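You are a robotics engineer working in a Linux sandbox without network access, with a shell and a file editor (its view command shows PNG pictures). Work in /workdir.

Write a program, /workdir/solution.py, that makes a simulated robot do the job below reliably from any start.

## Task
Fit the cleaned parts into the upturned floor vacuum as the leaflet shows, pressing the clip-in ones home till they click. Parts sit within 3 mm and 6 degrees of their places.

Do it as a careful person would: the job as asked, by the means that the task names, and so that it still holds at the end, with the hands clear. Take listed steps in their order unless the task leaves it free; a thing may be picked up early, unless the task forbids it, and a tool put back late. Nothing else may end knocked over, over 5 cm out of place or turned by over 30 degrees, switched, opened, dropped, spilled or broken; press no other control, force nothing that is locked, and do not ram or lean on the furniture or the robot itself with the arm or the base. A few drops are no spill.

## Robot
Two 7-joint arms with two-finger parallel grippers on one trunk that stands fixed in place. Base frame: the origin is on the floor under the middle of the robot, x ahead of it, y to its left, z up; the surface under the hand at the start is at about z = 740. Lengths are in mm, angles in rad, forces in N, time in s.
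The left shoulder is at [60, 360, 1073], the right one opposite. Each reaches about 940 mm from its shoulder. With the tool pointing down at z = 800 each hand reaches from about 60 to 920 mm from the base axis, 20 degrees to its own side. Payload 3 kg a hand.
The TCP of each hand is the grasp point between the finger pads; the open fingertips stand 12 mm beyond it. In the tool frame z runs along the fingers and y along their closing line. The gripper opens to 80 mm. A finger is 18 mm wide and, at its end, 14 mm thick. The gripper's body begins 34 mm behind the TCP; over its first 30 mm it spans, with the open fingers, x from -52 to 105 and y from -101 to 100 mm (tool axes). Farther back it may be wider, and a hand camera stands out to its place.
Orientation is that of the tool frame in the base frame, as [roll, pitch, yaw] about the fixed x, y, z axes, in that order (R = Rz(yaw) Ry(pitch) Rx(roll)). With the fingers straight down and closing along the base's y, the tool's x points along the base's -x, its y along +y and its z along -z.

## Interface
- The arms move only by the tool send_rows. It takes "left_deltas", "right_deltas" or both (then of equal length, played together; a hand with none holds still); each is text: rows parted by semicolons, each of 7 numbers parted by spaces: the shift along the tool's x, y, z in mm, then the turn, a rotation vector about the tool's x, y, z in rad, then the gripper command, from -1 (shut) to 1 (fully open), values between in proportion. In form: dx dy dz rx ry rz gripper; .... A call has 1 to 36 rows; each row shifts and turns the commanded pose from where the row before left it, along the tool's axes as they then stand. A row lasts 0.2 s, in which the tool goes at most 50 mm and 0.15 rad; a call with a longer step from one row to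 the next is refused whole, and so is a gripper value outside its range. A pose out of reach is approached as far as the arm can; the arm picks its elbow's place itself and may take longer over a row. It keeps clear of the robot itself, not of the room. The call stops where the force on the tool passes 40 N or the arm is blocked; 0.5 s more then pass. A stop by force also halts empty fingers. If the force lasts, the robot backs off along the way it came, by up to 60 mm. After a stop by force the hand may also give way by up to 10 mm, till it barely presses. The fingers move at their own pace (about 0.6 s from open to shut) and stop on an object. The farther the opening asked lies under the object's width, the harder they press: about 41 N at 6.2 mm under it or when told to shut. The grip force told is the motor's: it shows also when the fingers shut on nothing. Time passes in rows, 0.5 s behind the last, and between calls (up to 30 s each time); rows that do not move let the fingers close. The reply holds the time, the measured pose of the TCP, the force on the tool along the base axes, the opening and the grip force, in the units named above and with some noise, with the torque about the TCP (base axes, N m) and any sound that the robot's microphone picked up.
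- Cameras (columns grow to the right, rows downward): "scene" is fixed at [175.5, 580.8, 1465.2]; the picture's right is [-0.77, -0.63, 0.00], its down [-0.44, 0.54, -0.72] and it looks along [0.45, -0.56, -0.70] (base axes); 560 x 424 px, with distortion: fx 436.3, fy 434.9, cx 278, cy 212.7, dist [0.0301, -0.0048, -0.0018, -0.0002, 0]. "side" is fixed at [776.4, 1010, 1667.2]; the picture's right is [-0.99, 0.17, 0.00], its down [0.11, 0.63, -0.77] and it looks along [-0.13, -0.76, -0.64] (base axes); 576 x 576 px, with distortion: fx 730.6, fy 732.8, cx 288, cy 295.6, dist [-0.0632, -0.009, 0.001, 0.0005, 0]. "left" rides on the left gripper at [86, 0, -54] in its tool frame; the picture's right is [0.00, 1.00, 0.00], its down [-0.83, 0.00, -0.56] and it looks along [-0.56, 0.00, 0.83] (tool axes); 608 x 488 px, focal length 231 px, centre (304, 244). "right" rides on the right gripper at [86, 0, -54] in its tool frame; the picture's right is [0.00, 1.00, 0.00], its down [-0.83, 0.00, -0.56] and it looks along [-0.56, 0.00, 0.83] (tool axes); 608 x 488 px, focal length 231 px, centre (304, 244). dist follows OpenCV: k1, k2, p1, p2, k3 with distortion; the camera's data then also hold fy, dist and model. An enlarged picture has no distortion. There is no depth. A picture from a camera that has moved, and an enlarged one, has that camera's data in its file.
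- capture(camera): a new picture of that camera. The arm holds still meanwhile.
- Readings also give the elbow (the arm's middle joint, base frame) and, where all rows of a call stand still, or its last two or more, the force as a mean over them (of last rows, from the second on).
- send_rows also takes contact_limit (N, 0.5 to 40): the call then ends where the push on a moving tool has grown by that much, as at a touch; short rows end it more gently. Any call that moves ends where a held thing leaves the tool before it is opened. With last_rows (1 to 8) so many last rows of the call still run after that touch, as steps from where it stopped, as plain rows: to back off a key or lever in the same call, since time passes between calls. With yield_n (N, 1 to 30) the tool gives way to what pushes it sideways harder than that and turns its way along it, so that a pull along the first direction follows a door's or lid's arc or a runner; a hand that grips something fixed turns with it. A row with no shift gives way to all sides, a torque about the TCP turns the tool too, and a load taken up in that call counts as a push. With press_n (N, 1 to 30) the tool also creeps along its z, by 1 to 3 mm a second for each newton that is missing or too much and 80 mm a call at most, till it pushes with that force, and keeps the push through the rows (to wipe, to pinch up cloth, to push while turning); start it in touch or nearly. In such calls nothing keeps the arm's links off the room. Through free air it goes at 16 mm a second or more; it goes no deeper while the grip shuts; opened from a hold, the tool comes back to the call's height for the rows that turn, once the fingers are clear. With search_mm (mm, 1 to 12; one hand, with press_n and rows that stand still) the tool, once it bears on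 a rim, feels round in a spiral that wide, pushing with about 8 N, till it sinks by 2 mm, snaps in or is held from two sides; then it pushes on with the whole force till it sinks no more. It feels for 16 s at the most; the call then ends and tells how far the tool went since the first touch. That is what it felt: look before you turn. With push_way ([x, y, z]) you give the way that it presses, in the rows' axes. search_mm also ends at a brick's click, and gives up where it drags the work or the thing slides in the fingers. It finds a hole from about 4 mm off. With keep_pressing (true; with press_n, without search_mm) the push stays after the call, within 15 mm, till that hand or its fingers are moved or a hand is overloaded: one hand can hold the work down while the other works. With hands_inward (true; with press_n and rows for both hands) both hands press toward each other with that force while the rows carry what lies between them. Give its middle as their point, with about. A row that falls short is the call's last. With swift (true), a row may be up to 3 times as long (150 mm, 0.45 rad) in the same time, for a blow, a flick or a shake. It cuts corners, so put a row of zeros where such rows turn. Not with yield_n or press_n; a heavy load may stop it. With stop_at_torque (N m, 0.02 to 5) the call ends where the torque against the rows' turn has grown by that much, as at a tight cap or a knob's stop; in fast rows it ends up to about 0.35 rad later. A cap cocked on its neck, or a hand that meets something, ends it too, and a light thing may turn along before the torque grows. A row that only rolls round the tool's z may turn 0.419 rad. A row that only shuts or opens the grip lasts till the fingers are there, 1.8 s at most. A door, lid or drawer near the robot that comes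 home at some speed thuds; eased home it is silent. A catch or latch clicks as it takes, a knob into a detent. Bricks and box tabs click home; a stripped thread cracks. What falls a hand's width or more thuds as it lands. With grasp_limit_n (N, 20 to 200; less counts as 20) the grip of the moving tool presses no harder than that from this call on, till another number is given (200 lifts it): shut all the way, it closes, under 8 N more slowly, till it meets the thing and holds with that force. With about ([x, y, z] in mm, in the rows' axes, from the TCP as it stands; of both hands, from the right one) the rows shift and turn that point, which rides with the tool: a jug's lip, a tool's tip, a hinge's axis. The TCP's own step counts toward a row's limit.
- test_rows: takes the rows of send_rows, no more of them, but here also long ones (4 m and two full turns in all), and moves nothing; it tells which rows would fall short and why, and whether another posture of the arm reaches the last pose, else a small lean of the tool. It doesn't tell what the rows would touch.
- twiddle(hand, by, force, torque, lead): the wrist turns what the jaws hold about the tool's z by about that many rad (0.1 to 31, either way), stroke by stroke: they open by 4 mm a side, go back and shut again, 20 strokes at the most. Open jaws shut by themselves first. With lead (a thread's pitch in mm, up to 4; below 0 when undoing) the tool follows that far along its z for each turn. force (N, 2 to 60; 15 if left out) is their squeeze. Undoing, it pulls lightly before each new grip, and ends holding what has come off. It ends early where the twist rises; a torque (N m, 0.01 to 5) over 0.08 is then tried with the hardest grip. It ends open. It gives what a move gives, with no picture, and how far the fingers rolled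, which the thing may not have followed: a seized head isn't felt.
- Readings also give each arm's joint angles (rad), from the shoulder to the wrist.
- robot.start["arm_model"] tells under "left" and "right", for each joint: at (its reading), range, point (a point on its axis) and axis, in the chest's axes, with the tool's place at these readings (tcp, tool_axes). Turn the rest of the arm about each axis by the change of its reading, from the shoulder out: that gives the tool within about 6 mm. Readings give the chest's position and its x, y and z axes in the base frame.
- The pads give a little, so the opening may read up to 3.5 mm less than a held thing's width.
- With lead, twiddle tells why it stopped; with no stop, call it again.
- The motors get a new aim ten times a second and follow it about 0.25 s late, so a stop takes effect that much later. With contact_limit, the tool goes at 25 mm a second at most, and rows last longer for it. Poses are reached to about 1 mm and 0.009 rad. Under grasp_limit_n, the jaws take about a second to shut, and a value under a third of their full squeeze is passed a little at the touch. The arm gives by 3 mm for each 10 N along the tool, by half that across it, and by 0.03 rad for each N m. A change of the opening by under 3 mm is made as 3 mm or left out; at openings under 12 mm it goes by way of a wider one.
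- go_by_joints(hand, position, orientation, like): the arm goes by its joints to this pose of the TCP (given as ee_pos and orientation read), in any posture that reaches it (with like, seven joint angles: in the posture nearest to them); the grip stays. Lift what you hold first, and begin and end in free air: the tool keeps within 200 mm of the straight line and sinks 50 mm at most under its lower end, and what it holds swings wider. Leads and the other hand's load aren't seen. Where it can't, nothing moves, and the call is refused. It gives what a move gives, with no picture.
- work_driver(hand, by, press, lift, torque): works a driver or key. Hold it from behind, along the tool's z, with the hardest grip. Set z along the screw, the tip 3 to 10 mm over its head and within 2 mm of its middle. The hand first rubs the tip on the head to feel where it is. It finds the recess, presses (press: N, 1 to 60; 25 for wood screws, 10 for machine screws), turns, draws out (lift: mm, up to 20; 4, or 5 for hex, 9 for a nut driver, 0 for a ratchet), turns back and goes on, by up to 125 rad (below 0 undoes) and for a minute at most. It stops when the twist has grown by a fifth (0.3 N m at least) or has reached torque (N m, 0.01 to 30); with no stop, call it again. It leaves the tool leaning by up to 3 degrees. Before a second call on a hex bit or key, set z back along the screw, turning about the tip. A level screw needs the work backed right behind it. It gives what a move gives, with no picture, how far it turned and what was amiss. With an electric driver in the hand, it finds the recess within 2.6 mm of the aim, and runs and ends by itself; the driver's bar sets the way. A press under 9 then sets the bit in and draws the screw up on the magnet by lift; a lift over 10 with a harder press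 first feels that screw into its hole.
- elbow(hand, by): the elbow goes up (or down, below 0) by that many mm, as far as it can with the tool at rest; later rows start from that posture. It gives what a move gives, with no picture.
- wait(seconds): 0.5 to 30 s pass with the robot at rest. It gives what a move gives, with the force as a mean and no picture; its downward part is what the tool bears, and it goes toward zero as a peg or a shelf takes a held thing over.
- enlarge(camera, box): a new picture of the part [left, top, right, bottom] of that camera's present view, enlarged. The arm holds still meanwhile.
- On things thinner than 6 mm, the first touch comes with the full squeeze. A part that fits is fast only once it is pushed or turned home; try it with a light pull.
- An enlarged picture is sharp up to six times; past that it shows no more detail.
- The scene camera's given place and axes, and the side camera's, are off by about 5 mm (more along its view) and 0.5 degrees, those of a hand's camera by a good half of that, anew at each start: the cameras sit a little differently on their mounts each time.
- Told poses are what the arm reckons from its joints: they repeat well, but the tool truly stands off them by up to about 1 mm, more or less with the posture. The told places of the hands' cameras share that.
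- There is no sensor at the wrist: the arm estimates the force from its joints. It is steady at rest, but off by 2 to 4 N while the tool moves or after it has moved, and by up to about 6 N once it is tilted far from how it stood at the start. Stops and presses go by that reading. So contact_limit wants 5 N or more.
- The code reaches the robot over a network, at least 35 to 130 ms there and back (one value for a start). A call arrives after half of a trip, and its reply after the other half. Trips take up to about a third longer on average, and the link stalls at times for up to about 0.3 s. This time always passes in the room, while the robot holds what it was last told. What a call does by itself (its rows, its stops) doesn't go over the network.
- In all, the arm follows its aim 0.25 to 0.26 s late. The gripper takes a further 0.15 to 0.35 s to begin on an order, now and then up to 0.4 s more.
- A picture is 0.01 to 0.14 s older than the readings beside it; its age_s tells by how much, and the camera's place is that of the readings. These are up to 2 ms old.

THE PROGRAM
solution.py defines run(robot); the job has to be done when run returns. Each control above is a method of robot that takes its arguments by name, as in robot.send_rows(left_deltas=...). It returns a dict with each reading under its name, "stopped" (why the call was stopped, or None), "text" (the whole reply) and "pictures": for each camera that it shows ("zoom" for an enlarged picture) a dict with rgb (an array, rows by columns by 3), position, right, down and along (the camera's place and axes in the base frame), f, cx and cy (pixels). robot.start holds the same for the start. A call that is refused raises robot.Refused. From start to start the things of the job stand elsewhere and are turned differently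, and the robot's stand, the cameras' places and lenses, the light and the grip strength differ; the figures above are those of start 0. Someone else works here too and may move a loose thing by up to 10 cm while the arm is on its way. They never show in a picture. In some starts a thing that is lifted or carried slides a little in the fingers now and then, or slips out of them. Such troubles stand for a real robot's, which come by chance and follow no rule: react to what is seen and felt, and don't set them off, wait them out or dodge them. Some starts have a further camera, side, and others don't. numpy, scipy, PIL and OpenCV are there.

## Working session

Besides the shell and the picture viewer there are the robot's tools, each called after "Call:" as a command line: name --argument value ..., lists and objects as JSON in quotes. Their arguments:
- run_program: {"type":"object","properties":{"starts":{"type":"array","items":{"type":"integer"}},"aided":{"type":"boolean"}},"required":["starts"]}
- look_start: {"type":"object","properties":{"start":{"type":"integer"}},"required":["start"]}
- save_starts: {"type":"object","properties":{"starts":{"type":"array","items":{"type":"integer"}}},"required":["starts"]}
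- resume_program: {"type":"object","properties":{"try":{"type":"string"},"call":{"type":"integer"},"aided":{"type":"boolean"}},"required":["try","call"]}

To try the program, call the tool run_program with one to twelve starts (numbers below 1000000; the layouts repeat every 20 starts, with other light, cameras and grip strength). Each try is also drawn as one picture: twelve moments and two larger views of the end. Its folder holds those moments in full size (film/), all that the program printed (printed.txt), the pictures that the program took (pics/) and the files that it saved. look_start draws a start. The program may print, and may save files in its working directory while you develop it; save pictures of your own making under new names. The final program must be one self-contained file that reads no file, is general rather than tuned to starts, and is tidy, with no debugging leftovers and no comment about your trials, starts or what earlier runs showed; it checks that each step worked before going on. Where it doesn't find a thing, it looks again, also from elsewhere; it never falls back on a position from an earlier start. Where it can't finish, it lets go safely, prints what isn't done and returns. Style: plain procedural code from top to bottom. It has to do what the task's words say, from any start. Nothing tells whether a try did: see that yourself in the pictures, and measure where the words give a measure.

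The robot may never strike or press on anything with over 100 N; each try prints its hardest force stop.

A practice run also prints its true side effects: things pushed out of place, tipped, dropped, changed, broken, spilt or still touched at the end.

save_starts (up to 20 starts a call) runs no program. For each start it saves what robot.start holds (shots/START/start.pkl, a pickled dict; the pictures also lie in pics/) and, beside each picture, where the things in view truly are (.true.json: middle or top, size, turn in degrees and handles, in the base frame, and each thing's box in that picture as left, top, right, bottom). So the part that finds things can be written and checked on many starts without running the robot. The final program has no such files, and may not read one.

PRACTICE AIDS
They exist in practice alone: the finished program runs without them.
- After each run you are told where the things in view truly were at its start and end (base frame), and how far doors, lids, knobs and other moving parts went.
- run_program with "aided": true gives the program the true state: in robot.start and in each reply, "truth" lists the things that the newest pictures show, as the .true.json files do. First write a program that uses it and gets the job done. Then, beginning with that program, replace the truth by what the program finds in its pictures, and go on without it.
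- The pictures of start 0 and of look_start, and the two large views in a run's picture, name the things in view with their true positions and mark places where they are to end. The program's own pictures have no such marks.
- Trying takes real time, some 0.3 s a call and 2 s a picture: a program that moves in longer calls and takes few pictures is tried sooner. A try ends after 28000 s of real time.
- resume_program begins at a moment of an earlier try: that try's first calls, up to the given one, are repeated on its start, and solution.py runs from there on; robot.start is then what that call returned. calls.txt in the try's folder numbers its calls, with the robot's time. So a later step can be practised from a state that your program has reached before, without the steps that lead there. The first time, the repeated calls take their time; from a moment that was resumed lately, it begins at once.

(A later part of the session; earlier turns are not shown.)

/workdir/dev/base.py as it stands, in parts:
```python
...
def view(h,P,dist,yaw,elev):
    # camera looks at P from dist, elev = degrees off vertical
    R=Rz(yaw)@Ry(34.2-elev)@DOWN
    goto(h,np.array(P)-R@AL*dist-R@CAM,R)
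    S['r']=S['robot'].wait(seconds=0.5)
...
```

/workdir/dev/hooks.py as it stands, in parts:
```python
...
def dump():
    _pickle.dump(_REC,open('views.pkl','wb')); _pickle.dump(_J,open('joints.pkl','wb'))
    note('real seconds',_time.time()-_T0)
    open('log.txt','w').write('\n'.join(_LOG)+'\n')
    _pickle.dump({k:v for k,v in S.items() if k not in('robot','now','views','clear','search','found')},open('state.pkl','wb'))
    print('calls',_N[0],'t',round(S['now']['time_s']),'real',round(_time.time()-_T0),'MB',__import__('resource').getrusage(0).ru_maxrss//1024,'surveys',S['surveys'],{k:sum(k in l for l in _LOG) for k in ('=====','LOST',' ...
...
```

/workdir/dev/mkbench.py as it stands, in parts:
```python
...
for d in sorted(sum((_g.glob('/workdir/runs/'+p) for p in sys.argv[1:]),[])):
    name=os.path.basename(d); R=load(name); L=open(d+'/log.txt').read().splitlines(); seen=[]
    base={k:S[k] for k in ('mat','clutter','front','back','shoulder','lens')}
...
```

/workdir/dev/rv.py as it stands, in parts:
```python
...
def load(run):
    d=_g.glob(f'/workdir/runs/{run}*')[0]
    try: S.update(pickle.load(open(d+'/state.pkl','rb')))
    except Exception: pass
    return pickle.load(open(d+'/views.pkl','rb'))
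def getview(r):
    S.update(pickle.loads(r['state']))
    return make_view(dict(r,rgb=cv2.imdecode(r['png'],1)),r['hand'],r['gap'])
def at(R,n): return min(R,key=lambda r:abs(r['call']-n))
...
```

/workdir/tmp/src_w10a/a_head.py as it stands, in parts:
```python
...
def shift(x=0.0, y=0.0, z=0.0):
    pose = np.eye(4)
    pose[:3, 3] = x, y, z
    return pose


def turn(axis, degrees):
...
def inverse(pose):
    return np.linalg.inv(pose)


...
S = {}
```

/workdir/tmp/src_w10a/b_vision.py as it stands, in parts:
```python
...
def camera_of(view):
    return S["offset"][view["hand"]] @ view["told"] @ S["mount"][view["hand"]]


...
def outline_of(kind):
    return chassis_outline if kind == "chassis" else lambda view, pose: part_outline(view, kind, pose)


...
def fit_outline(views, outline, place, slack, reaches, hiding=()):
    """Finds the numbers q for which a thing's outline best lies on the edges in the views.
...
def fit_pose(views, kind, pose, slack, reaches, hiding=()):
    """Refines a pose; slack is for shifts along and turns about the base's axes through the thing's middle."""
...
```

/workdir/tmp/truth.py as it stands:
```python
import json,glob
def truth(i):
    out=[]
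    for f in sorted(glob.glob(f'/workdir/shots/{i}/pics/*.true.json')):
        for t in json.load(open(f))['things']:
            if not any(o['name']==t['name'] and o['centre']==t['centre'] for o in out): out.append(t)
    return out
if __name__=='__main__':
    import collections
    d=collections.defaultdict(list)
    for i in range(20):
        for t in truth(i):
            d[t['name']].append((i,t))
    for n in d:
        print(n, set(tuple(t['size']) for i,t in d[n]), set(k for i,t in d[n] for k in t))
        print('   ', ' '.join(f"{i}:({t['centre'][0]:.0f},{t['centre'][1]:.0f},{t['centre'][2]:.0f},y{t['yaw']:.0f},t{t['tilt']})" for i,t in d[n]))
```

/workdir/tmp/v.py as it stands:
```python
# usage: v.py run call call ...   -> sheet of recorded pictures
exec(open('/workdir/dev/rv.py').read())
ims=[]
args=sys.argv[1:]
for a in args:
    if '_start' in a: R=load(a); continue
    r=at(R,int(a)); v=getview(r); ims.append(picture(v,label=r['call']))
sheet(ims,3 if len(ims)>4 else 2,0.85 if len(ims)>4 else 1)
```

```bash
cd /workdir; cat dev/rv.py; cat dev/hooks.py; OMP_NUM_THREADS=1 python3 tmp/v.py 038_start199 708 715 719 720 755 743
```

```text
# helpers to replay recorded views:  exec(open('/workdir/dev/rv.py').read())
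import glob as _g, pickle, sys
for _f in sorted(_g.glob('/workdir/src/*.py')): exec(open(_f).read())
exec(open('/workdir/dev/hooks.py').read())
sys.path.insert(0,'/workdir/tmp')
from truth import truth
S['now']={'time_s':0}; S['leaflet']=np.zeros(MAP_CELLS,bool); S['longer']=dict.fromkeys(HANDS,0.); S['offset']=dict.fromkeys(HANDS,np.eye(4))
def load(run):
    d=_g.glob(f'/workdir/runs/{run}*')[0]
    try: S.update(pickle.load(open(d+'/state.pkl','rb')))
    except Exception: pass
    return pickle.load(open(d+'/views.pkl','rb'))
def getview(r):
    S.update(pickle.loads(r['state']))
    return make_view(dict(r,rgb=cv2.imdecode(r['png'],1)),r['hand'],r['gap'])
def at(R,n): return min(R,key=lambda r:abs(r['call']-n))
def picture(view,items=(),label='',gamma=0.7):
    im=np.ascontiguousarray((255*(view['rgb']/255)**gamma).astype(np.uint8)[...,::-1])
    for kind,pose,col in items:
        pts=(chassis_outline(view,pose) if kind=='chassis' else part_outline(view,kind,pose))[0]
        if len(pts):
            for u in project(view,apply(pose,pts)):
                if abs(u).max()<3000: cv2.circle(im,(int(u[0]*8),int(u[1]*8)),8,col,-1,cv2.LINE_AA,3)
    cv2.putText(im,str(label),(4,18),0,0.6,(0,255,255),2)
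    return im
def sheet(ims,cols,sc=1.0,out='/workdir/tmp/a.png'):
    ims=[cv2.resize(i,None,fx=sc,fy=sc,interpolation=cv2.INTER_AREA) for i in ims]
    while len(ims)%cols: ims.append(0*ims[0])
    cv2.imwrite(out,np.vstack([np.hstack(ims[i:i+cols]) for i in range(0,len(ims),cols)]))
def idx(R,n): return int(np.argmin([abs(r['call']-n) for r in R]))


# ---------------------------------------------------------------- DEV hooks
import pickle as _pickle, time as _time, re as _re, json as _json
_REC=[]; _N=[0]; _T0=_time.time()
_LOG=[]; _J=[]
def note(*a):
    if len(a)==1 and isinstance(a[0],str) and not a[0]: return
    line=' '.join(str(x) for x in [f"[{_N[0]} t{S['now']['time_s']:.0f}]", *[(str(np.round(x,1).tolist()).replace(' ','').replace('-0.0','0').replace('.0,',',') if isinstance(x,np.ndarray) else round(float(x),2) if isinstance(x,(float,np.floating)) else x) for x in a]])
    _LOG.append(line)
    if 'robot' not in S or not hasattr(S['robot'],'send_rows'): print(line)
def six(T):
    return np.r_[T[:3,3], np.degrees(Rotation.from_matrix(T[:3,:3]).as_rotvec())]
_STD=('stopped','text','time_s','chest position','chest axes','pictures','truth')
def trace(control, arguments, reply):
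    _N[0]+=1
    if control!='test_rows' and 'left_ee_pos' in reply: _J.append((_N[0],control,{k:v for k,v in reply.items() if _re.search('ee_pos|orientation|joint|elbow|gap|time_s',k)}))
    extra={k:v for k,v in reply.items() if k not in _STD and not _re.match(r'(left|right)_(ee_pos|orientation|ft_force|ft_torque|finger_gap|grasp_force|joint angles|elbow)$',k)}
    extra={k:v for k,v in extra.items() if not _re.search('mean force|joints allow|stopped in|stops so far',k)}
    if control in('capture','enlarge'): 
        if 'truth' in reply: S['truth']=reply['truth']
        return
    opts={k:v for k,v in arguments.items() if not k.endswith('_deltas')}
    hand=[h for h in HANDS if h+'_deltas' in arguments]
    if control=='test_rows':
        if 'fall short' in reply['text']: note('   test_rows:',reply['text'][:230].replace('\n',' | '))
        return
    if reply.get('stopped') or extra:
        h=hand[0] if hand else S['active']
        note('   ',opts,(reply.get('stopped') or '').replace('the force on the tool changed by as much as was asked','TOUCH').split('; the commanded')[0],extra,'p',np.array(reply[h+'_ee_pos']),'F',np.array(reply[h+'_ft_force']),'gap',reply[h+'_finger_gap'])
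def record(picture, hand, tool, gap):
    ok,buf=cv2.imencode('.png',picture['rgb'])
    _REC.append(dict({k:v for k,v in picture.items() if k!='rgb'},png=buf,hand=hand,tool=tool,gap=gap,call=_N[0],truth=S.get('truth'),
        state=_pickle.dumps({k:S.get(k) for k in ('mount','longer','bias','offset','balance','chassis','table','things','opening','active')})))
def dump():
    _pickle.dump(_REC,open('views.pkl','wb')); _pickle.dump(_J,open('joints.pkl','wb'))
    note('real seconds',_time.time()-_T0)
    open('log.txt','w').write('\n'.join(_LOG)+'\n')
    _pickle.dump({k:v for k,v in S.items() if k not in('robot','now','views','clear','search','found')},open('state.pkl','wb'))
    print('calls',_N[0],'t',round(S['now']['time_s']),'real',round(_time.time()-_T0),'MB',__import__('resource').getrusage(0).ru_maxrss//1024,'surveys',S['surveys'],{k:sum(k in l for l in _LOG) for k in ('=====','LOST','pick failed','felt','SLID','pushed clip','NO PLAN','NOT HOME','DRAG','TIP','again','MISSING','] out of reach','thud','leant','REFUSED','BY JOINTS','FLIPPED','passed its limit') if any(k in l for l in _LOG)})
NAMES={'battery pack':'battery','battery cover':'cover','rubber roller':'rubber roller','bristle roller':'bristle roller','brush guard':'guard','dust cup':'cup','pleated filter':'filter','dust cup lid':'lid','wheel unit':'wheel','corner brush':'brush','ball caster':'caster','floor vacuum chassis':'chassis'}
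MID={'battery':(0,0,10.3),'cover':(0,0,7),'rubber roller':(0,0,14),'bristle roller':(0,0,14),'guard':(0,0,6),'cup':(0,0,22),'filter':(0,0,17.5),'lid':(0,0,6.5),'wheel':(0,0,30),'brush':(8.5,0,8),'caster':(0,0,17.5),'chassis':(0,0,33-58)}
def tposes(T):
    return [(NAMES[t['name']],shift(*t['centre'])@turn('z',t['yaw'])@turn('y',t['tilt'])@shift(*(-np.array(MID[NAMES[t['name']]])))) for t in T if t['name'] in NAMES]
def describe(t):
    if 'pose' not in t: return ''
    k=t['kind']; p=t['pose']; m=middle_of(k,p); s=f"at {m.round().astype(int).tolist()} tilt {np.degrees(np.arccos(np.clip(p[2,2],-1,1))):.0f}"
    for u in S.get('truth') or []:
        if NAMES.get(u['name'])==k and (np.linalg.norm(m-u['centre'])<100 or k not in('wheel','brush')): s+=f" TRUE {[round(x) for x in u['centre']]} tilt {u['tilt']}"
    return s
def resume(robot, name, n):
    d='/workdir/runs/'+name
    R=_pickle.load(open(d+'/views.pkl','rb')); S.update(_pickle.load(open(d+'/state.pkl','rb')))
    S.update(robot=robot, now=robot.start, stale=False, failed=[], snaps=0); S.setdefault('last',{}); S.setdefault('leaflet',np.zeros(MAP_CELLS,bool)); S.setdefault('longer',dict.fromkeys(HANDS,0.)); S.setdefault('bias',dict.fromkeys(HANDS,np.zeros(3)))
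    if 'lens' not in S:
        S['lens']={}
        for h in HANDS:
            r=next(r for r in R if r['hand']==h); v=make_view(dict(r,rgb=cv2.imdecode(r['png'],1)),h,r['tool'],80)
            S['lens'][h]={"f": v["f"], "centre": v["centre"], "size": np.array(v["rgb"].shape[1::-1]),"on_tool": inverse(r['tool']) @ v["told"]}
    r=min(R,key=lambda r:abs(r['call']-n)); S.update(_pickle.loads(r['state'])); S['active']=r['hand']; _N[0]=n
    S['opening']={h:(0. if S['now'][h+'_grasp_force']>10 else gap_of(h)) for h in HANDS}
def steps_from(k):
    while k<len(STEPS) and fit(STEPS[k][0]): k+=1
    park(S['active']); print('done',k)
_run=run
def run(robot):
    import builtins, traceback
    global _LOG
    try: _run(robot)
    except Exception: print(traceback.format_exc())
    finally: dump()
```

View /workdir/tmp/a.png

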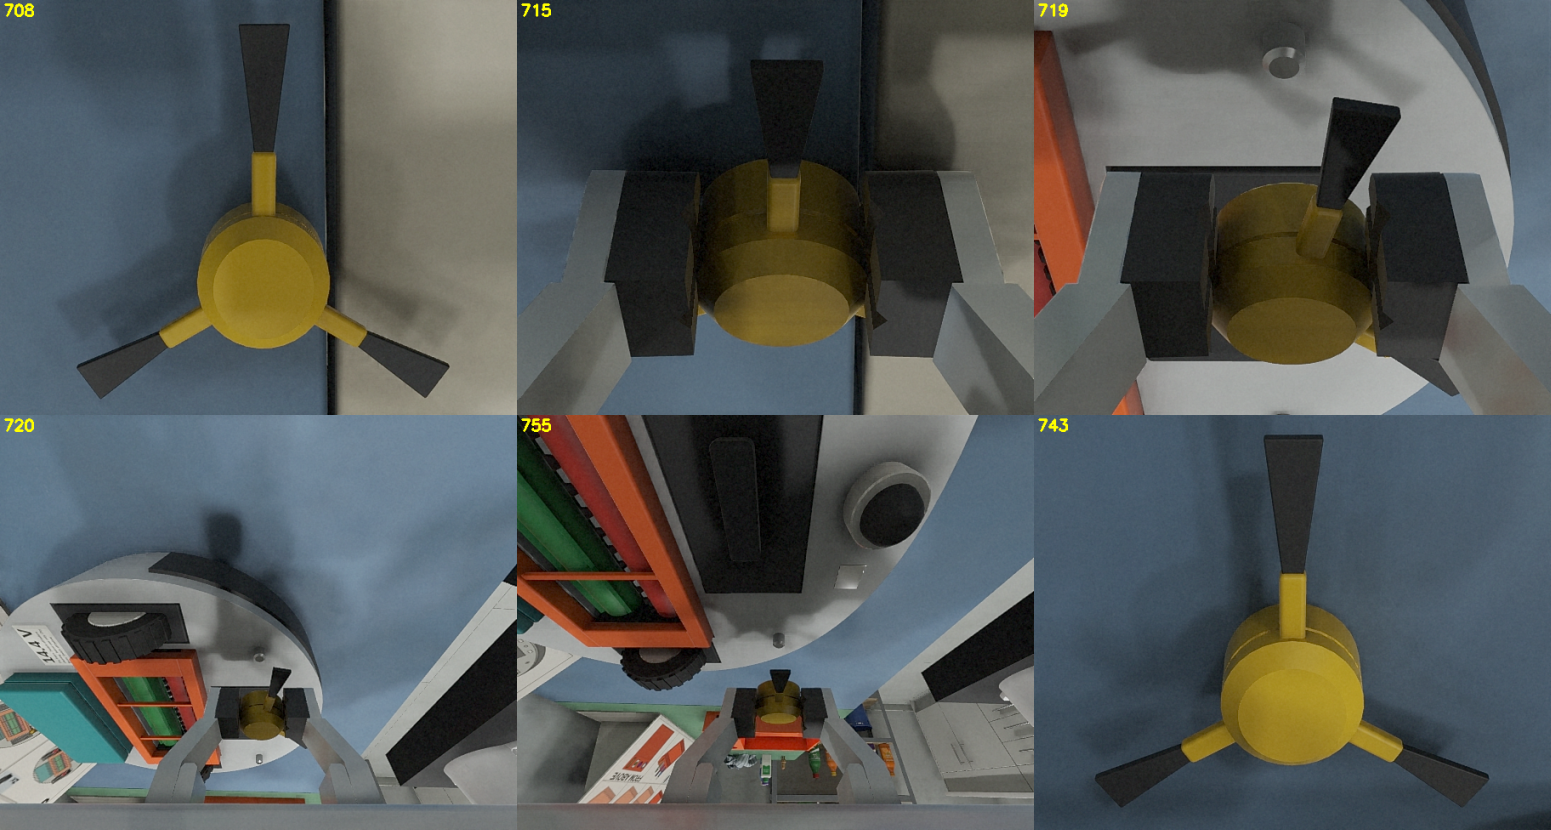

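```bash
cd /workdir; ls runs | tr '\n' ' '; echo; for d in runs/*; do [ -f $d/views.pkl ] && grep -H "held brush" $d/log.txt 2>/dev/null | awk '{print $1,$2,$6,$7,$9,$10,$11,$12,$13}' ; done | sed 's/runs\///; s/\/log.txt//' | awk '$4<0.6 || /SLID/' | head -40; df -h /workdir | tail -1
```

```text
009_start18 009_start2 010_start0 011_start20 011_start22 011_start26 011_start30 011_start31 011_start33 011_start36 011_start37 011_start38 011_start39 012_start41 012_start42 012_start50 012_start58 016_start41 016_start42 017_start66 017_start70 017_start73 017_start78 018_start103 018_start104 018_start105 018_start118 019_start107 019_start108 019_start109 019_start120 019_start122 019_start138 020_start138 021_start138 022_start111 022_start112 022_start114 022_start115 022_start116 022_start117 022_start119 022_start158 023_start115 024_start111 024_start115 024_start116 024_start126 024_start130 024_start133 025_start140 025_start141 025_start142 025_start143 025_start144 025_start145 025_start146 025_start147 025_start148 025_start149 026_start140 026_start142 026_start144 026_start153 027_start150 027_start151 027_start152 027_start154 027_start155 027_start156 028_start157 028_start159 028_start160 028_start161 028_start162 028_start163 029_start159 029_start164 029_start165 029_start166 029_start167 029_start168 029_start169 030_start170 030_start171 030_start172 030_start173 030_start174 030_start175 030_start176 031_start175 032_start175 033_start173 034_start180 034_start181 034_start183 034_start184 034_start185 034_start187 034_start189 035_start180 035_start181 035_start183 035_start184 035_start185 035_start187 035_start189 036_start190 036_start191 036_start192 036_start193 036_start194 036_start195 036_start196 037_start193 038_start197 038_start198 038_start199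 038_start200 038_start202 038_start212 038_start214 
016_start41:[559 t797] [0.3,0.6,0.4] 0.5 [0.6,0.6,0.8,-1.5] 0.91 SLID gap 22.8
016_start41:[632 t889] [0.1,0.2,0.1] 0.42 [1.1,0.2,1.6,-1.6] 0.91 SLID gap 22.8
016_start42:[948 t1352] [-0.1,0.9,-0.2] 0.58 [-1.5,0.9,-0.2,-0.9] 0.93 SLID gap 23.0
017_start66:[514 t752] [0.2,-0.7,0.3] 0.71 [0.3,-0.6,0.3,-1.8] 0.93 SLID gap 22.9
017_start66:[580 t831] [0.2,-0.3,0.3] 0.67 [0.3,-0.4,0.1,-2.3] 0.88 SLID gap 22.7
017_start73:[787 t1156] [0.1,-0.8,0.1] 0.13 [0.5,-0.3,0.5,7.7] 0.55 SLID gap 22.6
017_start78:[419 t647] [0.3,-0.5,0.4] 0.5 [1.4,-0.4,0,-1.6] 0.94 SLID gap 22.7
017_start78:[573 t871] [0.3,0.5,0.4] 0.49 [0.8,0.5,0.8,-2.0] 0.93 SLID gap 22.4
018_start103:[810 t1267] [-0.1,1,-0.1] 0.57 [-2.3,1,0.1,0.2] 0.93 SLID gap 22.7
018_start104:[692 t1034] [-0.2,0.5,-0.2] 0.44 [-0.8,0.4,0.1,1.3] 0.56 gap 22.8 
018_start105:[636 t944] [-0.1,-0.3,-0.2] 0.59 [-1.4,-0.3,-0.1,0.0] 0.81 SLID gap 22.8
022_start112:[753 t1078] [0,0,0] 0.55 [-0.1,0,0.1,-0.1] 0.55 gap 23.0 
022_start115:[664 t959] [0,0,0.0] 0.42 [0.2,0,0.4,2.7] 0.59 SLID gap 22.7
022_start117:[627 t931] [0,0,0] 0.55 [-0.1,0,0,-0.2] 0.56 gap 22.6 
024_start115:[675 t950] [0,0,0.0] 0.59 [0.3,0,-0.1,0.1] 0.58 gap 22.9 
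024_start130:[784 t1079] [0,0,-0.1] 0.53 [0,0,0.2,1.9] 0.59 gap 23.0 
025_start145:[668 t1190] [0,0,0] 0.58 [-0.1,0,0,-0.1] 0.58 gap 22.4 
028_start161:[682 t1005] [0,0,0] 0.53 [0,0,-0.1,0.0] 0.54 gap 22.5 
029_start159:[568 t831] [0,0,0] 0.58 [-0.1,0,0.1,0] 0.58 gap 22.8 
029_start164:[731 t1100] [0,0,0.0] 0.53 [0.2,0,-0.1,0.0] 0.53 gap 22.9 
029_start167:[779 t1167] [0.1,0,0.1] 0.53 [-0.3,0.1,0.6,-0.1] 0.5 gap 22.6 
030_start170:[777 t1159] [0,0,0,0] 0.46 [0,0,0,0.2] 0.46 gap 23.0 
030_start174:[653 t1015] [0,0,0,0.2] 0.57 [-0.2,0.1,0.2,-0.5] 0.6 gap 22.9 
030_start175:[652 t953] [0,0,0,0] 0.48 [0.2,0,-0.1,0] 0.48 gap 22.8 
036_start190:[779 t1178] [0,0,0,0.0] 0.55 [0,0,0,0.1] 0.55 gap 22.8 
036_start194:[672 t1014] [0,0,0,0.0] 0.57 [-0.2,0,0.1,-0.1] 0.57 gap 23.1 
036_start195:[642 t982] [0,0,0,0] 0.58 [0.3,0,-0.1,0.0] 0.58 gap 22.9 
038_start199:[719 t1065] [0,0,0,0.7] 0.07 [-3,0,-1.2,0.6] 0.46 SLID gap 21.8
038_start214:[787 t1190] [0,0,0,0.0] 0.51 [-0.2,0,0.2,-0.1] 0.52 gap 22.9 
/dev/vda        252G   12G   71G  14% /
```

```bash
cd /workdir; sed -n 1,110p src/e_plan.py
```

```text
# ---------------------------------------------------------------- room for the hand

def skin(x, y, z, step):
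    """Points all over the faces of the box with the given ranges."""
    axes = [np.linspace(low, high, int((high - low) / step) + 2) for low, high in (x, y, z)]
    points = np.stack(np.meshgrid(*axes), axis=-1).reshape(-1, 3)
    return points[np.any((points == points.min(axis=0)) | (points == points.max(axis=0)), axis=1)]


FINGER = np.vstack([skin((-9, 9), (0, 14), (-8, 12), 4), skin((-10, 10), (0, 21), (-20, -8), 5),
                    skin((-12, 12), (0, 28), (-34, -20), 5)])
HAND_BODY = np.vstack([skin((-21, 21), (-104, 104), (-112, -34), 11), skin((-52, -28), (-16, 16), (-86, -48), 11),
                       skin((-44, 44), (-98, 44), (-160, -112), 14), skin((28, 73), (-8, 8), (-104, -74), 12),
                       apply(shift(91, 0, -70) @ turn("y", -34), skin((-14, 14), (-13, 13), (-13, 13), 9))])
ARM_LINK = lathe((1, -65), (33, -56), (56, -33), (65, 0), sides=16)


def chassis_pieces():
    posts = [block(x, -78, 8, 8, 0, 8) for x in (-82, 82)]
    return [apply(S["chassis"], piece) for piece in [lathe((CHASSIS_RADIUS, -DECK_HEIGHT), (CHASSIS_RADIUS, 0))] + posts]


def pose_of(thing):
    return S["chassis"] @ thing["seat"] if "seat" in thing else thing["pose"]


def others(*left_out):
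    return [piece for thing in S["things"] if not any(thing is other for other in left_out)
            for piece in pieces_at(thing["kind"], pose_of(thing))]


def known_heights(*left_out):
    """The height of the chassis, with its pockets, and of the parts."""
    deck, things = np.full((2, *MAP_CELLS), S["table"], np.float32)
    pockets = [block(x, y, length - 2, width - 2, floor, floor) for x, y, length, width, _, floor in POCKETS]
    pockets = [apply(S["chassis"], piece) for piece in pockets + [block(0, 8, 148, 3, -14, -14)]]
    for image, pieces in ((deck, chassis_pieces() + pockets), (things, sorted(others(*left_out), key=lambda p: p[:, 2].max()))):
        for piece in pieces:
            fill(image, cells_of(piece)[:, ::-1], float(piece[:, 2].max()))
    return np.maximum(deck, things)


def height_maps(*left_out):
    """The height of all that stands on the table, widened a little for the fingers and more for the rest."""
    heights = np.maximum(known_heights(*left_out), S["table"] + S["clutter"])
    maps = {name: cv2.dilate(heights, disc(radius)) for name, radius in (("fingers", 2), ("body", 6), ("ease", 16))}
    return dict(maps, travel=np.maximum(maps["body"], S["table"] + 72))


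def headroom(heights, points):
    cells = np.clip(np.round(cells_of(points)).astype(int), 0, np.array(MAP_CELLS) - 1)
    return float(np.min(points[:, 2] - heights[cells[:, 0], cells[:, 1]]))


def finger_points(pose, opening):
    one = FINGER + [0, opening / 2, 0]
    return apply(pose, np.vstack([one, one * [1, -1, 1]]))


def body_points(pose, joints):
    return np.vstack([apply(pose, HAND_BODY)] + [ARM_LINK + joint for joint in joints])


def lifted_clear(hand, pose, maps, load=None):
    """The pose, raised till the arm and its load pass over all that is under them."""
    points = [body_points(pose, posture(hand, pose)[0]), finger_points(pose, S["opening"][hand])]
    points += [] if load is None else [apply(pose, load)]
    return raised(pose, max(0, 14 - headroom(maps["travel"], np.vstack(points))))


def near_edge(x):
    """By how much a place is too near the table's front or back edge for a part that slips there to stay on the table."""
    return np.clip(170 - np.minimum(x - S["front"], S["back"] + 60 - x), 0, None)


def routes(hand, start, goal, maps, load=None):
    """Ways to the goal, the best first: up just as far as things demand, across, and down."""
    middle = (start[:3, 3] + goal[:3, 3]) / 2
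    inward = unit((S["shoulder"][hand] - middle) * [1, 1, 0])
    found = []
    for detour in (0, 70, 150, -100):
        level = [raised(pose, -pose[2, 3]) for pose in (start, goal)]
        poses = [level[0]] + between(hand, *level, 20, 8)
        bulge = np.minimum(1, 3 * np.minimum(np.linspace(0, 1, len(poses)), np.linspace(1, 0, len(poses))))
        poses = [shift(*(detour * share * inward)) @ pose for pose, share in zip(poses, bulge)]
        height = min(start[2, 3], goal[2, 3])
        for pose in poses:
            height = lifted_clear(hand, raised(pose, height), maps, load)[2, 3]
        third = len(poses) // 3
        corners = [raised(pose, height) for pose in (poses[0], poses[third], poses[-1 - third], poses[-1])]
        strain = max(min(posture(hand, raised(pose, height))[2], 100) for pose in poses)
        risk = 0 if load is None else np.mean([near_edge(pose[0, 3]) for pose in poses])
        found.append((height + abs(detour) / 4 + 3 * strain + 4 * risk, corners + [goal]))
    return [way for _, way in sorted(found, key=lambda entry: entry[0])]


# ---------------------------------------------------------------- choosing grasps

def rested(kind, pose):
    """The pose, shifted till the part touches the level 0 with its middle over the origin."""
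    corners = np.vstack(pieces_at(kind, pose))
    return shift(*-(corners.min(axis=0) + corners.max(axis=0))[:2] / 2, -corners[:, 2].min()) @ pose


def resting_poses(kind):
    """The usual ways in which a part rests on the table."""
    return [np.eye(4)] * (kind != "caster") + [rested(kind, turn("y", 90))] * (kind in ("wheel", "caster"))
```

```bash
cd /workdir; sed -n 110,175p src/e_plan.py; cat > dev/bb.py <<'EOF'
# collects (gripped, held) view pairs of brushes
exec(open('/workdir/dev/rv.py').read())
import re
out=[]
for d in sorted(_g.glob('/workdir/runs/03[0168]_*')+_g.glob('/workdir/runs/02[4589]_*')):
    try: L=open(d+'/log.txt').read().split('\n'); R=pickle.load(open(d+'/views.pkl','rb'))
    except Exception: continue
    g=None
    for l in L:
        m=re.match(r'\[(\d+) t\d+\] (gripped|held) brush',l)
        if not m: continue
        if m[2]=='gripped': g=int(m[1])
        elif g: out.append((d.split('/')[-1],at(R,g),at(R,int(m[1])),l)); g=None
pickle.dump(out,open('/workdir/tmp/bb.pkl','wb')); print(len(out))
EOF
OMP_NUM_THREADS=1 python3 dev/bb.py
```

```text
def tilt_of(kind, pose):
    """How far a part leans from the nearest usual way to rest."""
    up = same_way_up(kind, pose)[2, :3]
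    return np.degrees(np.arccos(min(max(up @ rest[2, :3] for rest in resting_poses(kind)), 1)))


def from_above(x, y, tips, closing, width, cost=0.0, pitches=(0, -15, 15, 30, -30, 45), aside=0):
    """Grasps of a standing part, with the fingertips reaching down to the height `tips`."""
    grasps = []
    for flip in (0, 180):
        for pitch in pitches:
            sine, cosine = np.sin(np.radians(pitch)), np.cos(np.radians(pitch))
            pose = (shift(x, y, tips) @ turn("z", closing + flip) @ shift(7 * sine + aside, 0, 12 * cosine + 9 * abs(sine))
                    @ turn("y", pitch) @ DOWN)
            grasps.append({"pose": pose, "width": width, "cost": cost + (pitch / 15) ** 2})
    return grasps


def from_the_side(x, z, width):
    """Grasps that close along a part's y and lean between its top and the side that is up while it lies."""
    return [{"pose": shift(-x, 0, z) @ turn("y", -lean) @ turn("z", flip) @ DOWN, "width": width, "cost": 0.0}
            for lean in (33, 37, 45, 53, 57) for flip in (0, 180)]


def while_lying(kind, grasps):
    return [dict(grasp, pose=inverse(resting_poses(kind)[-1]) @ grasp["pose"]) for grasp in grasps]


def along_length(tips, width, offsets, y=0.0):
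    return [grasp for x in offsets for grasp in from_above(x, y, tips, 0, width, abs(x) / 8)]


def roller_grasps():
    """By the body, best near an end; by an end plate; and by a plate that has come to lie askew in its slot."""
    grasps = [grasp for x, cost in ((-45, 0), (45, 0), (-22, 8), (22, 8), (0, 10)) for grasp in from_above(x, 0, 9.5, 0, 26, cost)]
    for x in (-69.5, 69.5):
        grasps += [grasp for tips in (16, 20) for grasp in from_above(x, 0, tips, 0, 28, tips / 2 - 2, (0,))]
        grasps += [dict(grasp, pose=shift(z=14) @ turn("x", roll) @ grasp["pose"])
                   for roll in (-22, 22) for grasp in from_above(x, 0, 2, 0, 31, 20, (0,))]
    return grasps


def all_round_grasps(kind, pose):
    """Grasps of a part's main piece over those of its faces that are up."""
    grasps = []
    for face in [turn("x", angle) for angle in (0, 90, 180, 270)] + [turn("y", 90), turn("y", 270)]:
        for frame in (face, face @ turn("z", 90)) if (pose @ face)[2, 2] > 0.6 else ():
            corners = apply(inverse(frame), SHAPES[kind][0][1])
            (x, y, _), (length, width, _), top = corners.mean(axis=0), np.ptp(corners, axis=0), corners[:, 2].max()
            grasps += [dict(grasp, pose=frame @ grasp["pose"], cost=abs(along) / 8 + 80 / depth)
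                       for along in (0, -length / 3, length / 3) for depth in (5, 12, 20)
                       for grasp in from_above(x + along, y, top - depth, 0, width, 0, range(-52, 54, 15))]
    return [grasp for grasp in grasps
            if grasp["width"] < 77 and clear_of(kind, grasp, np.vstack([HAND_BODY, finger_points(np.eye(4), grasp["width"] + 5)]))]


def clear_of(kind, grasp, points=HAND_BODY):
    """Whether these points of the gripper stay off the part that it holds."""
    points = apply(grasp["pose"], points)
    return all(np.max(points @ faces[:, :3].T + faces[:, 3], axis=1).min() > 2
               for faces in (ConvexHull(corners).equations for _, corners in SHAPES[kind]))


GRASPS = {
87
```

```bash
cd /workdir; cat > dev/bb2.py <<'EOF'
exec(open('/workdir/dev/rv.py').read())
import time
P=pickle.load(open('/workdir/tmp/bb.pkl','rb'))
def spin_fit(view, held):
    fits=[]
    for start in range(-24,25,8):
        pose=view["tool"]@held@turn("z",start)
        q,support,_=fit_outline([view],outline_of("brush"),lambda q,view:(view["tool"]@shift(*q[:3])@held@turn("z",start+q[3]),camera_of(view)),[1.5,.4,1.5,4],(4,2.5,1.5,1))
        fits.append((support,start+q[3],q[:3]))
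    return fits
rng=np.random.default_rng(0)
for name,g,h,l in P[int(sys.argv[1])::2]:
    v=getview(g)
    th=min([t for t in S['things'] if t['kind']=='brush' and 'seat' not in t],key=lambda t:np.linalg.norm((t['pose']-v['tool'])[:3,3]))
    pose,sup,_=fit_pose([v],'brush',th['pose'],[1.5,1.5,.3,.2,.2,.5],(3,2,1.2,1))
    held=inverse(v['tool'])@pose
    w=getview(h); t0=time.time()
    f=spin_fit(w,held); b=max(f,key=lambda x:x[0])
    other=max([x[0] for x in f if abs(x[1]-b[1])>3],default=0)
    print(name[4:],h['call'],'tilt %2.0f'%np.degrees(np.arccos(-held[2,2])),'sup %.2f'%sup,'best %.2f spin %5.1f'%b[:2],b[2].round(1),'other %.2f'%other,'SLID'*('SLID' in l),'%.1fs'%(time.time()-t0))
EOF
(OMP_NUM_THREADS=1 python3 dev/bb2.py 0 > tmp/o0.txt 2>&1 & OMP_NUM_THREADS=1 python3 dev/bb2.py 1 > tmp/o1.txt 2>&1; wait); cat tmp/o0.txt tmp/o1.txt | sort
```

```text
start111 683 tilt  0 sup 0.99 best 0.67 spin  -0.0 [-0.3 -0.   0.2] other 0.46  0.3s
start111 717 tilt  0 sup 0.95 best 0.91 spin  -0.1 [-0.2 -0.   0.1] other 0.47  0.3s
start115 640 tilt 15 sup 0.96 best 0.74 spin  -0.0 [-0.2  0.  -0.1] other 0.40  0.3s
start115 675 tilt 15 sup 0.91 best 0.54 spin   1.0 [ 0.6 -0.  -0.3] other 0.44  0.3s
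start116 609 tilt  0 sup 1.00 best 0.88 spin   0.0 [-0.1  0.  -0. ] other 0.48  0.3s
start116 651 tilt  0 sup 0.93 best 0.88 spin  -0.3 [ 0.8 -0.1 -0.6] other 0.34  0.3s
start126 718 tilt  0 sup 0.97 best 0.82 spin   0.0 [-0.2 -0.   0. ] other 0.49  0.3s
start126 752 tilt  0 sup 0.99 best 0.92 spin  -0.0 [-0.1 -0.  -0. ] other 0.45  0.3s
start130 747 tilt  0 sup 0.96 best 0.99 spin  -0.0 [ 0.6  0.  -0.5] other 0.37  0.3s
start130 784 tilt 15 sup 0.88 best 0.54 spin   2.6 [ 0.3 -0.   0. ] other 0.40  0.3s
start133 622 tilt  0 sup 0.99 best 0.81 spin   0.0 [ 0. -0. -0.] other 0.49  0.3s
start133 658 tilt  0 sup 0.97 best 0.70 spin   0.3 [ 0.6 -0.  -0.4] other 0.35  0.3s
start141 588 tilt  0 sup 0.96 best 0.85 spin   0.0 [-0.2  0.   0.1] other 0.47  0.3s
start141 630 tilt 45 sup 0.95 best 0.80 spin  -0.0 [-0.  0.  0.] other 0.32  0.3s
start145 635 tilt  0 sup 1.00 best 0.92 spin   0.0 [-0.3  0.   0.2] other 0.45  0.3s
start145 668 tilt  0 sup 0.99 best 0.57 spin  -0.4 [0.1 0.  0. ] other 0.29  0.3s
start146 615 tilt  0 sup 0.96 best 0.97 spin  -0.0 [-0.1 -0.  -0. ] other 0.47  0.3s
start146 648 tilt 15 sup 0.96 best 0.94 spin   0.1 [-0.4 -0.   0.2] other 0.45  0.3s
start147 714 tilt  0 sup 0.99 best 0.87 spin  -0.0 [-0.2 -0.   0.1] other 0.45  0.3s
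start147 750 tilt 15 sup 0.95 best 0.78 spin  -0.1 [ 0.2  0.1 -0.2] other 0.29  0.4s
start148 666 tilt  0 sup 0.89 best 0.98 spin   0.1 [ 0.9 -0.  -0.8] other 0.32  0.3s
start148 703 tilt  0 sup 0.91 best 0.67 spin  -0.1 [ 0.7 -0.  -0.5] other 0.36  0.3s
start149 647 tilt  0 sup 0.96 best 0.88 spin  -0.1 [ 0.6 -0.  -0.5] other 0.28  0.3s
start149 681 tilt 15 sup 0.88 best 0.78 spin   0.1 [-0.3  0.   0.2] other 0.44  0.3s
start157 687 tilt  0 sup 0.98 best 0.69 spin  -0.1 [ 0.6  0.  -0.5] other 0.33  0.3s
start157 723 tilt 15 sup 1.00 best 1.00 spin  -0.1 [-0.1  0.   0.1] other 0.55  0.3s
start159 568 tilt  0 sup 0.96 best 0.62 spin   0.0 [-0.1  0.  -0.1] other 0.45  0.3s
start159 601 tilt 15 sup 0.77 best 1.00 spin   0.1 [ 0. -0.  0.] other 0.54  0.3s
start160 580 tilt  0 sup 0.96 best 0.97 spin   0.0 [ 0.6 -0.  -0.5] other 0.28  0.3s
start160 613 tilt 16 sup 0.92 best 0.91 spin   0.0 [-0.3  0.   0.3] other 0.49  0.3s
start161 682 tilt  0 sup 0.99 best 0.54 spin   0.0 [ 0.3  0.  -0.2] other 0.42  0.3s
start161 725 tilt 45 sup 0.96 best 0.98 spin  -0.3 [ 0.3 -0.1 -0.2] other 0.31  0.3s
start161 748 tilt  0 sup 0.97 best 0.99 spin  -0.1 [ 0.7  0.  -0.6] other 0.37  0.3s
start162 725 tilt  0 sup 0.97 best 0.84 spin  -0.0 [-0.3 -0.   0.2] other 0.45  0.3s
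start162 761 tilt 15 sup 0.90 best 0.74 spin   0.0 [-0.3 -0.   0.8] other 0.43  0.3s
start163 840 tilt  0 sup 0.96 best 0.95 spin  -0.0 [-0.2 -0.   0.2] other 0.49  0.3s
start163 881 tilt 15 sup 0.90 best 0.90 spin  -0.1 [-0.2 -0.   0.2] other 0.43  0.3s
start164 695 tilt  0 sup 1.00 best 0.91 spin  -0.1 [-0.1 -0.  -0.1] other 0.47  0.3s
start164 731 tilt 15 sup 1.00 best 0.53 spin   2.6 [ 0.4 -0.   0.1] other 0.39  0.3s
start165 632 tilt  0 sup 0.99 best 0.95 spin  -0.0 [-0.3 -0.   0.2] other 0.50  0.3s
start165 666 tilt  0 sup 0.99 best 0.96 spin  -0.0 [-0.1 -0.   0. ] other 0.49  0.3s
start166 691 tilt  0 sup 1.00 best 0.88 spin   0.0 [-0.2  0.  -0. ] other 0.47  0.3s
start166 725 tilt  0 sup 1.00 best 0.88 spin   0.0 [-0.3  0.   0.1] other 0.46  0.3s
start167 779 tilt  0 sup 1.00 best 0.85 spin  -2.5 [-0.1 -0.1  0.4] other 0.45  0.3s
start167 812 tilt 15 sup 0.96 best 0.74 spin  -0.1 [ 0.5  0.  -0.4] other 0.25  0.4s
start168 661 tilt  0 sup 0.97 best 0.99 spin  -0.0 [ 0.4 -0.  -0.3] other 0.26  0.2s
start168 694 tilt  0 sup 0.98 best 0.60 spin  -0.4 [ 0.3  0.  -0.3] other 0.49  0.3s
start169 676 tilt  0 sup 0.90 best 0.97 spin  -0.0 [ 0.8  0.  -0.7] other 0.35  0.2s
start169 711 tilt 15 sup 0.91 best 0.80 spin   0.1 [-0.2  0.   0.1] other 0.38  0.3s
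start170 741 tilt  0 sup 0.95 best 0.97 spin   0.1 [ 0.7  0.1 -0.6] other 0.34  0.2s
start170 777 tilt 15 sup 0.82 best 0.49 spin   0.7 [ 0.3  0.1 -0.1] other 0.41  0.3s
start171 698 tilt  0 sup 0.97 best 0.78 spin  -0.0 [-0.3  0.   0.2] other 0.48  0.2s
start171 734 tilt  0 sup 0.93 best 0.89 spin  -0.1 [-0.2 -0.1  0.1] other 0.47  0.3s
start172 694 tilt  0 sup 0.97 best 0.85 spin   0.0 [ 0.4 -0.  -0.3] other 0.26  0.2s
start172 727 tilt 15 sup 0.94 best 0.82 spin  -0.0 [-0.3  0.   0.3] other 0.37  0.3s
start174 618 tilt  0 sup 0.96 best 0.97 spin  -0.0 [ 0.5 -0.1 -0.4] other 0.35  0.3s
start174 653 tilt  0 sup 0.93 best 0.57 spin  -0.1 [ 0.3  0.1 -0.1] other 0.40  0.3s
start175 613 tilt 15 sup 0.94 best 0.90 spin  -0.0 [-0.2 -0.   0.1] other 0.40  0.2s
start175 652 tilt 15 sup 0.97 best 0.50 spin   2.3 [ 0.4 -0.1  0. ] other 0.38  0.3s
start176 595 tilt  0 sup 0.95 best 1.00 spin  -0.0 [-0.1 -0.   0. ] other 0.48  0.2s
start176 642 tilt  0 sup 0.97 best 0.70 spin   0.0 [-0.2  0.   0.1] other 0.45  0.3s
start190 745 tilt  0 sup 1.00 best 0.90 spin   0.1 [-0.2 -0.   0. ] other 0.47  0.2s
start190 779 tilt 15 sup 0.86 best 0.52 spin   0.5 [ 0.4 -0.  -0.2] other 0.39  0.3s
start191 626 tilt  0 sup 0.96 best 0.95 spin  -0.0 [-0.1 -0.  -0.1] other 0.46  0.2s
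start191 660 tilt 15 sup 0.92 best 0.76 spin   0.1 [-0.3  0.   0.3] other 0.42  0.3s
start192 641 tilt  0 sup 0.98 best 0.97 spin  -0.0 [ 0.6 -0.  -0.5] other 0.34  0.2s
start192 675 tilt 15 sup 0.90 best 0.87 spin  -0.0 [-0.3  0.   0.2] other 0.39  0.3s
start194 639 tilt  0 sup 0.97 best 0.88 spin   0.0 [-0.2  0.   0.1] other 0.47  0.2s
start194 672 tilt  0 sup 0.99 best 0.59 spin   0.1 [ 0.5  0.  -0.4] other 0.42  0.3s
start195 607 tilt 15 sup 0.96 best 0.96 spin   0.0 [-0.3 -0.   0.2] other 0.44  0.2s
start195 642 tilt 15 sup 0.88 best 0.56 spin   1.6 [ 0.4  0.  -0. ] other 0.41  0.3s
start196 590 tilt  0 sup 0.95 best 0.95 spin   0.0 [-0.1  0.   0. ] other 0.52  0.2s
start196 631 tilt  0 sup 0.97 best 0.97 spin  -0.0 [-0.  0. -0.] other 0.47  0.3s
start197 615 tilt  0 sup 0.91 best 0.61 spin   0.0 [ 0.4  0.  -0.3] other 0.46  0.3s
start197 648 tilt 15 sup 0.84 best 1.00 spin  -0.1 [ 0.   0.  -0.2] other 0.58  0.3s
start198 654 tilt  0 sup 0.99 best 0.70 spin   0.1 [-0.  0.  0.] other 0.49  0.2s
start198 702 tilt 15 sup 0.97 best 0.75 spin   0.0 [ 0.4  0.  -0.4] other 0.36  0.3s
start199 719 tilt  0 sup 1.00 best 0.60 spin -11.8 [-1.3  0.  -1.8] other 0.29 SLID 0.2s
start199 754 tilt 15 sup 0.85 best 1.00 spin   0.1 [ 0.3 -0.   0. ] other 0.56  0.3s
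start200 653 tilt  0 sup 0.99 best 0.66 spin   0.1 [-0.1 -0.   0.1] other 0.59  0.2s
start200 684 tilt 15 sup 0.95 best 0.90 spin  -0.0 [-0.3 -0.   0.2] other 0.45  0.3s
start202 705 tilt  0 sup 0.94 best 0.86 spin  -0.0 [-0.1 -0.  -0. ] other 0.46  0.2s
start202 736 tilt 15 sup 0.80 best 0.84 spin   0.0 [-0.4  0.   0.4] other 0.44  0.2s
start212 681 tilt  0 sup 0.89 best 0.85 spin   0.1 [ 0.8 -0.1 -0.7] other 0.27  0.2s
start212 716 tilt 15 sup 0.92 best 0.82 spin  -0.0 [-0.2  0.   0.1] other 0.38  0.2s
start214 749 tilt  0 sup 0.96 best 0.86 spin   0.0 [-0.5  0.   0.5] other 0.28  0.3s
start214 787 tilt  0 sup 0.97 best 0.51 spin   0.0 [-0.1  0.   0.2] other 0.42  0.2s
```

```bash
cd /workdir; cat src/d_move.py; cat dev/ed.py; cat dev/x193.py
```

```text
# ---------------------------------------------------------------- the arms

def call(control, **arguments):
    """Uses one of the robot's controls and keeps its readings. A refusal counts as a stop."""
    try:
        reply = getattr(S["robot"], control)(**arguments)
    except S["robot"].Refused as refusal:
        reply = {"stopped": f"refused: {refusal}"}
        note("REFUSED", control, refusal)  #DEV
        return reply  #DEV
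    if "left_ee_pos" in reply and control != "test_rows":
        S["now"] = reply
        S["snaps"] += any(sound in str(reply.get("heard")) for sound in ("snap", "click"))
    trace(control, arguments, reply)  #DEV
    return reply


def tool_of(hand):
    pose = shift(*(S["now"][hand + "_ee_pos"] + S["bias"][hand]))
    pose[:3, :3] = Rotation.from_euler("xyz", S["now"][hand + "_orientation"]).as_matrix()
    return S["offset"][hand] @ pose @ shift(z=S["longer"][hand])


def gap_of(hand):
    return S["now"][hand + "_finger_gap"]


def unit(vector):
    return vector / (np.linalg.norm(vector) + 1e-9)


def heading(vector):
    return np.degrees(np.arctan2(vector[1], vector[0]))


def wrapped(degrees, middle=0.0):
    return (degrees - middle + 180) % 360 - 180 + middle


def raised(pose, height):
    return shift(z=height) @ pose


def posture(hand, pose):
    """Estimates how the arm stands at a tool pose, elbow up: points inside it, the tool's unwound yaw, and the strain."""
    shoulder, axis = S["shoulder"][hand], pose[:3, 2]
    flange = pose[:3, 3] - 207 * axis
    forearm = radial = unit((flange - shoulder) * [1, 1, 0])
    for _ in range(4):
        out = unit(forearm - (forearm @ axis) * axis)
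        wrist = flange - 88 * out
        span = np.linalg.norm(wrist - shoulder)
        way = (wrist - shoulder) / span
        slant = np.arccos(np.clip((span ** 2 + 393 ** 2 - 327 ** 2) / (2 * span * 393), -1, 1)) + 0.21
        forearm = np.cos(slant) * way - np.sin(slant) * unit([0, 0, 1] - way[2] * way)
    middle = -45 if hand == "left" else 45
    roll = wrapped(np.degrees(np.arctan2(-pose[:3, 1] @ out, -pose[:3, 0] @ out)), middle)
    bend = np.degrees(np.arccos(np.clip(forearm @ axis, -1, 1))) * np.sign(out @ radial)
    margins = np.array([(712 - span) / 50, (span - 225) / 90, (158 - abs(roll - middle)) / 30, (bend - 12) / 20])
    # A wrist that is bent only sideways is apt to flip on the way there.
    downward = np.degrees(np.arctan2(np.cross(forearm, axis) @ np.cross([0, 0, 1], radial), forearm @ axis))
    strain = 3 * np.sum(np.clip(1 - np.r_[margins, (downward + 3) / 20], 0, None) ** 2) if margins.min() > 0 else np.inf
    yaw = wrapped(heading(pose[:3, 1]) - 90, heading(out) + roll)
    side = 70 * np.cross(axis, out)
    return np.array([flange, wrist + side, wrist - side, wrist - 90 * forearm, wrist - 180 * forearm]), yaw, strain


def keep_elbow_up(hand):
    """Lifts an elbow that has swung aside. Returns whether the wrist is bent the usual way, which keeps it off the table."""
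    shoulder, tool = S["shoulder"][hand], tool_of(hand)
    aside = (S["now"][hand + "_elbow"] - shoulder) @ unit(np.cross([0, 0, 1], posture(hand, tool)[0][1:3].mean(axis=0) - shoulder))
    if abs(aside) > 70:
        before = S["now"][hand + "_elbow"], S["now"][hand + "_joint angles"]  #DEV
        call("elbow", hand=hand, by=200)
        note("ELBOW", aside, np.array(before[0]), np.array(S["now"][hand + "_elbow"]), before[1][4:6], S["now"][hand + "_joint angles"][4:6], (tool_of(hand) - tool)[:3, 3])  #DEV
    return S["now"][hand + "_joint angles"][5] > 0.05


def between(hand, start, goal, step=45.0, sweep=7.5):
    """Poses from start to goal in even steps, turning the way round that the wrist allows."""
    first, last = posture(hand, start)[1], posture(hand, goal)[1]
    if angle_between(start, goal) < 20:
        last = wrapped(last, first)
    lean = turn("z", -first)[:3, :3] @ start[:3, :3]
    tilt = Rotation.from_matrix(lean.T @ turn("z", -last)[:3, :3] @ goal[:3, :3]).as_rotvec()
    way = goal[:3, 3] - start[:3, 3]
    count = int(max(np.linalg.norm(way) / step, (abs(last - first) + np.degrees(np.linalg.norm(tilt))) / sweep)) + 1
    poses = []
    for share in np.arange(1, count + 1) / count:
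        pose = shift(*(start[:3, 3] + share * way)) @ turn("z", first + share * (last - first))
        pose[:3, :3] = pose[:3, :3] @ lean @ Rotation.from_rotvec(share * tilt).as_matrix()
        poses.append(pose)
    return poses


def rows_along(hand, goals, step=45.0, sweep=7.5):
    poses = [tool_of(hand)]
    for goal in goals:
        poses += between(hand, poses[-1], goal, step, sweep)
    moves = [inverse(a) @ b for a, b in zip(poses, poses[1:])]
    return [np.r_[move[:3, 3], Rotation.from_matrix(move[:3, :3]).as_rotvec()] for move in moves]


def deltas(hand, rows):
    grip = S["opening"][hand] / 40 - 1
    return {hand + "_deltas": ";".join(" ".join(f"{value:.5f}" for value in (*row, grip)) for row in rows)}


def in_reach(hand, goals):
    reply = call("test_rows", **deltas(hand, rows_along(hand, goals, 400, 50)))
    return "text" in reply and "fall short" not in reply["text"]


def move(hand, *goals, step=45.0, **options):
    """Goes through the goals in straight lines. Returns why it stopped early, or None."""
    rows = rows_along(hand, goals, step) + [np.zeros(6)]
    for first in range(0, len(rows), 36):
        stopped = call("send_rows", **deltas(hand, rows[first:first + 36]), **options)["stopped"]
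        if stopped:
            return stopped
    return None


def set_opening(hand, opening):
    S["opening"][hand] = float(np.clip(opening, 0, 80))
    call("send_rows", **deltas(hand, [np.zeros(6)] * 3))


def look(hand, points=None):
    """A view from the hand's camera, enlarged to the given points where that makes it sharper."""
    tool, box = tool_of(hand), None
    if points is not None:
        pixels = project(S["lens"][hand], points, tool @ CAMERA_ON_TOOL @ S["mount"][hand])
        size = S["lens"][hand]["size"]
        low, high = np.clip(pixels.min(axis=0), 0, size), np.clip(pixels.max(axis=0), 0, size)
        half = size / 2 * np.clip(np.max((high - low + 12) / size), 1 / 6, 1)
        middle = np.clip((low + high) / 2, half, size - half)
        if half[0] < 0.45 * size[0]:
            box = [int(round(value)) for value in (*(middle - half), *(middle + half))]
    pictures = call("enlarge", camera=hand, box=box).get("pictures") if box else None
    picture = pictures["zoom"] if pictures else call("capture", camera=hand)["pictures"][hand]
    record(picture, hand, tool, gap_of(hand))  #DEV
    view = make_view(picture, hand, gap_of(hand))
    # The told places of tool and camera disagree by a millimetre or so; all is reckoned from the camera's.
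    S["bias"][hand] = S["bias"][hand] + 0.4 * (view["tool"] - tool_of(hand))[:3, 3]
    return view
def sub(p,*pairs):
    p='/workdir/src/'+p if not p.startswith(('dev/','tmp/')) else '/workdir/'+p
    s=open(p).read()
    for a,b in pairs:
        assert s.count(a)==1,(p,s.count(a),a)
        s=s.replace(a,b)
    open(p,'w').write(s)
def cut(p,start,end,new):
    p='/workdir/src/'+p; s=open(p).read(); i=s.index(start); j=s.index(end,i+1) if end else len(s)
    open(p,'w').write(s[:i]+new+s[j:])
def _run(robot):
    resume(robot,'036_start193',104); S['things']=[t for t in S['things'] if t['kind']!='battery']; S['stale']=False
    print(find_again('battery',np.array([880,-239,750.]))); print(fit('battery')); park(S['active'])
```

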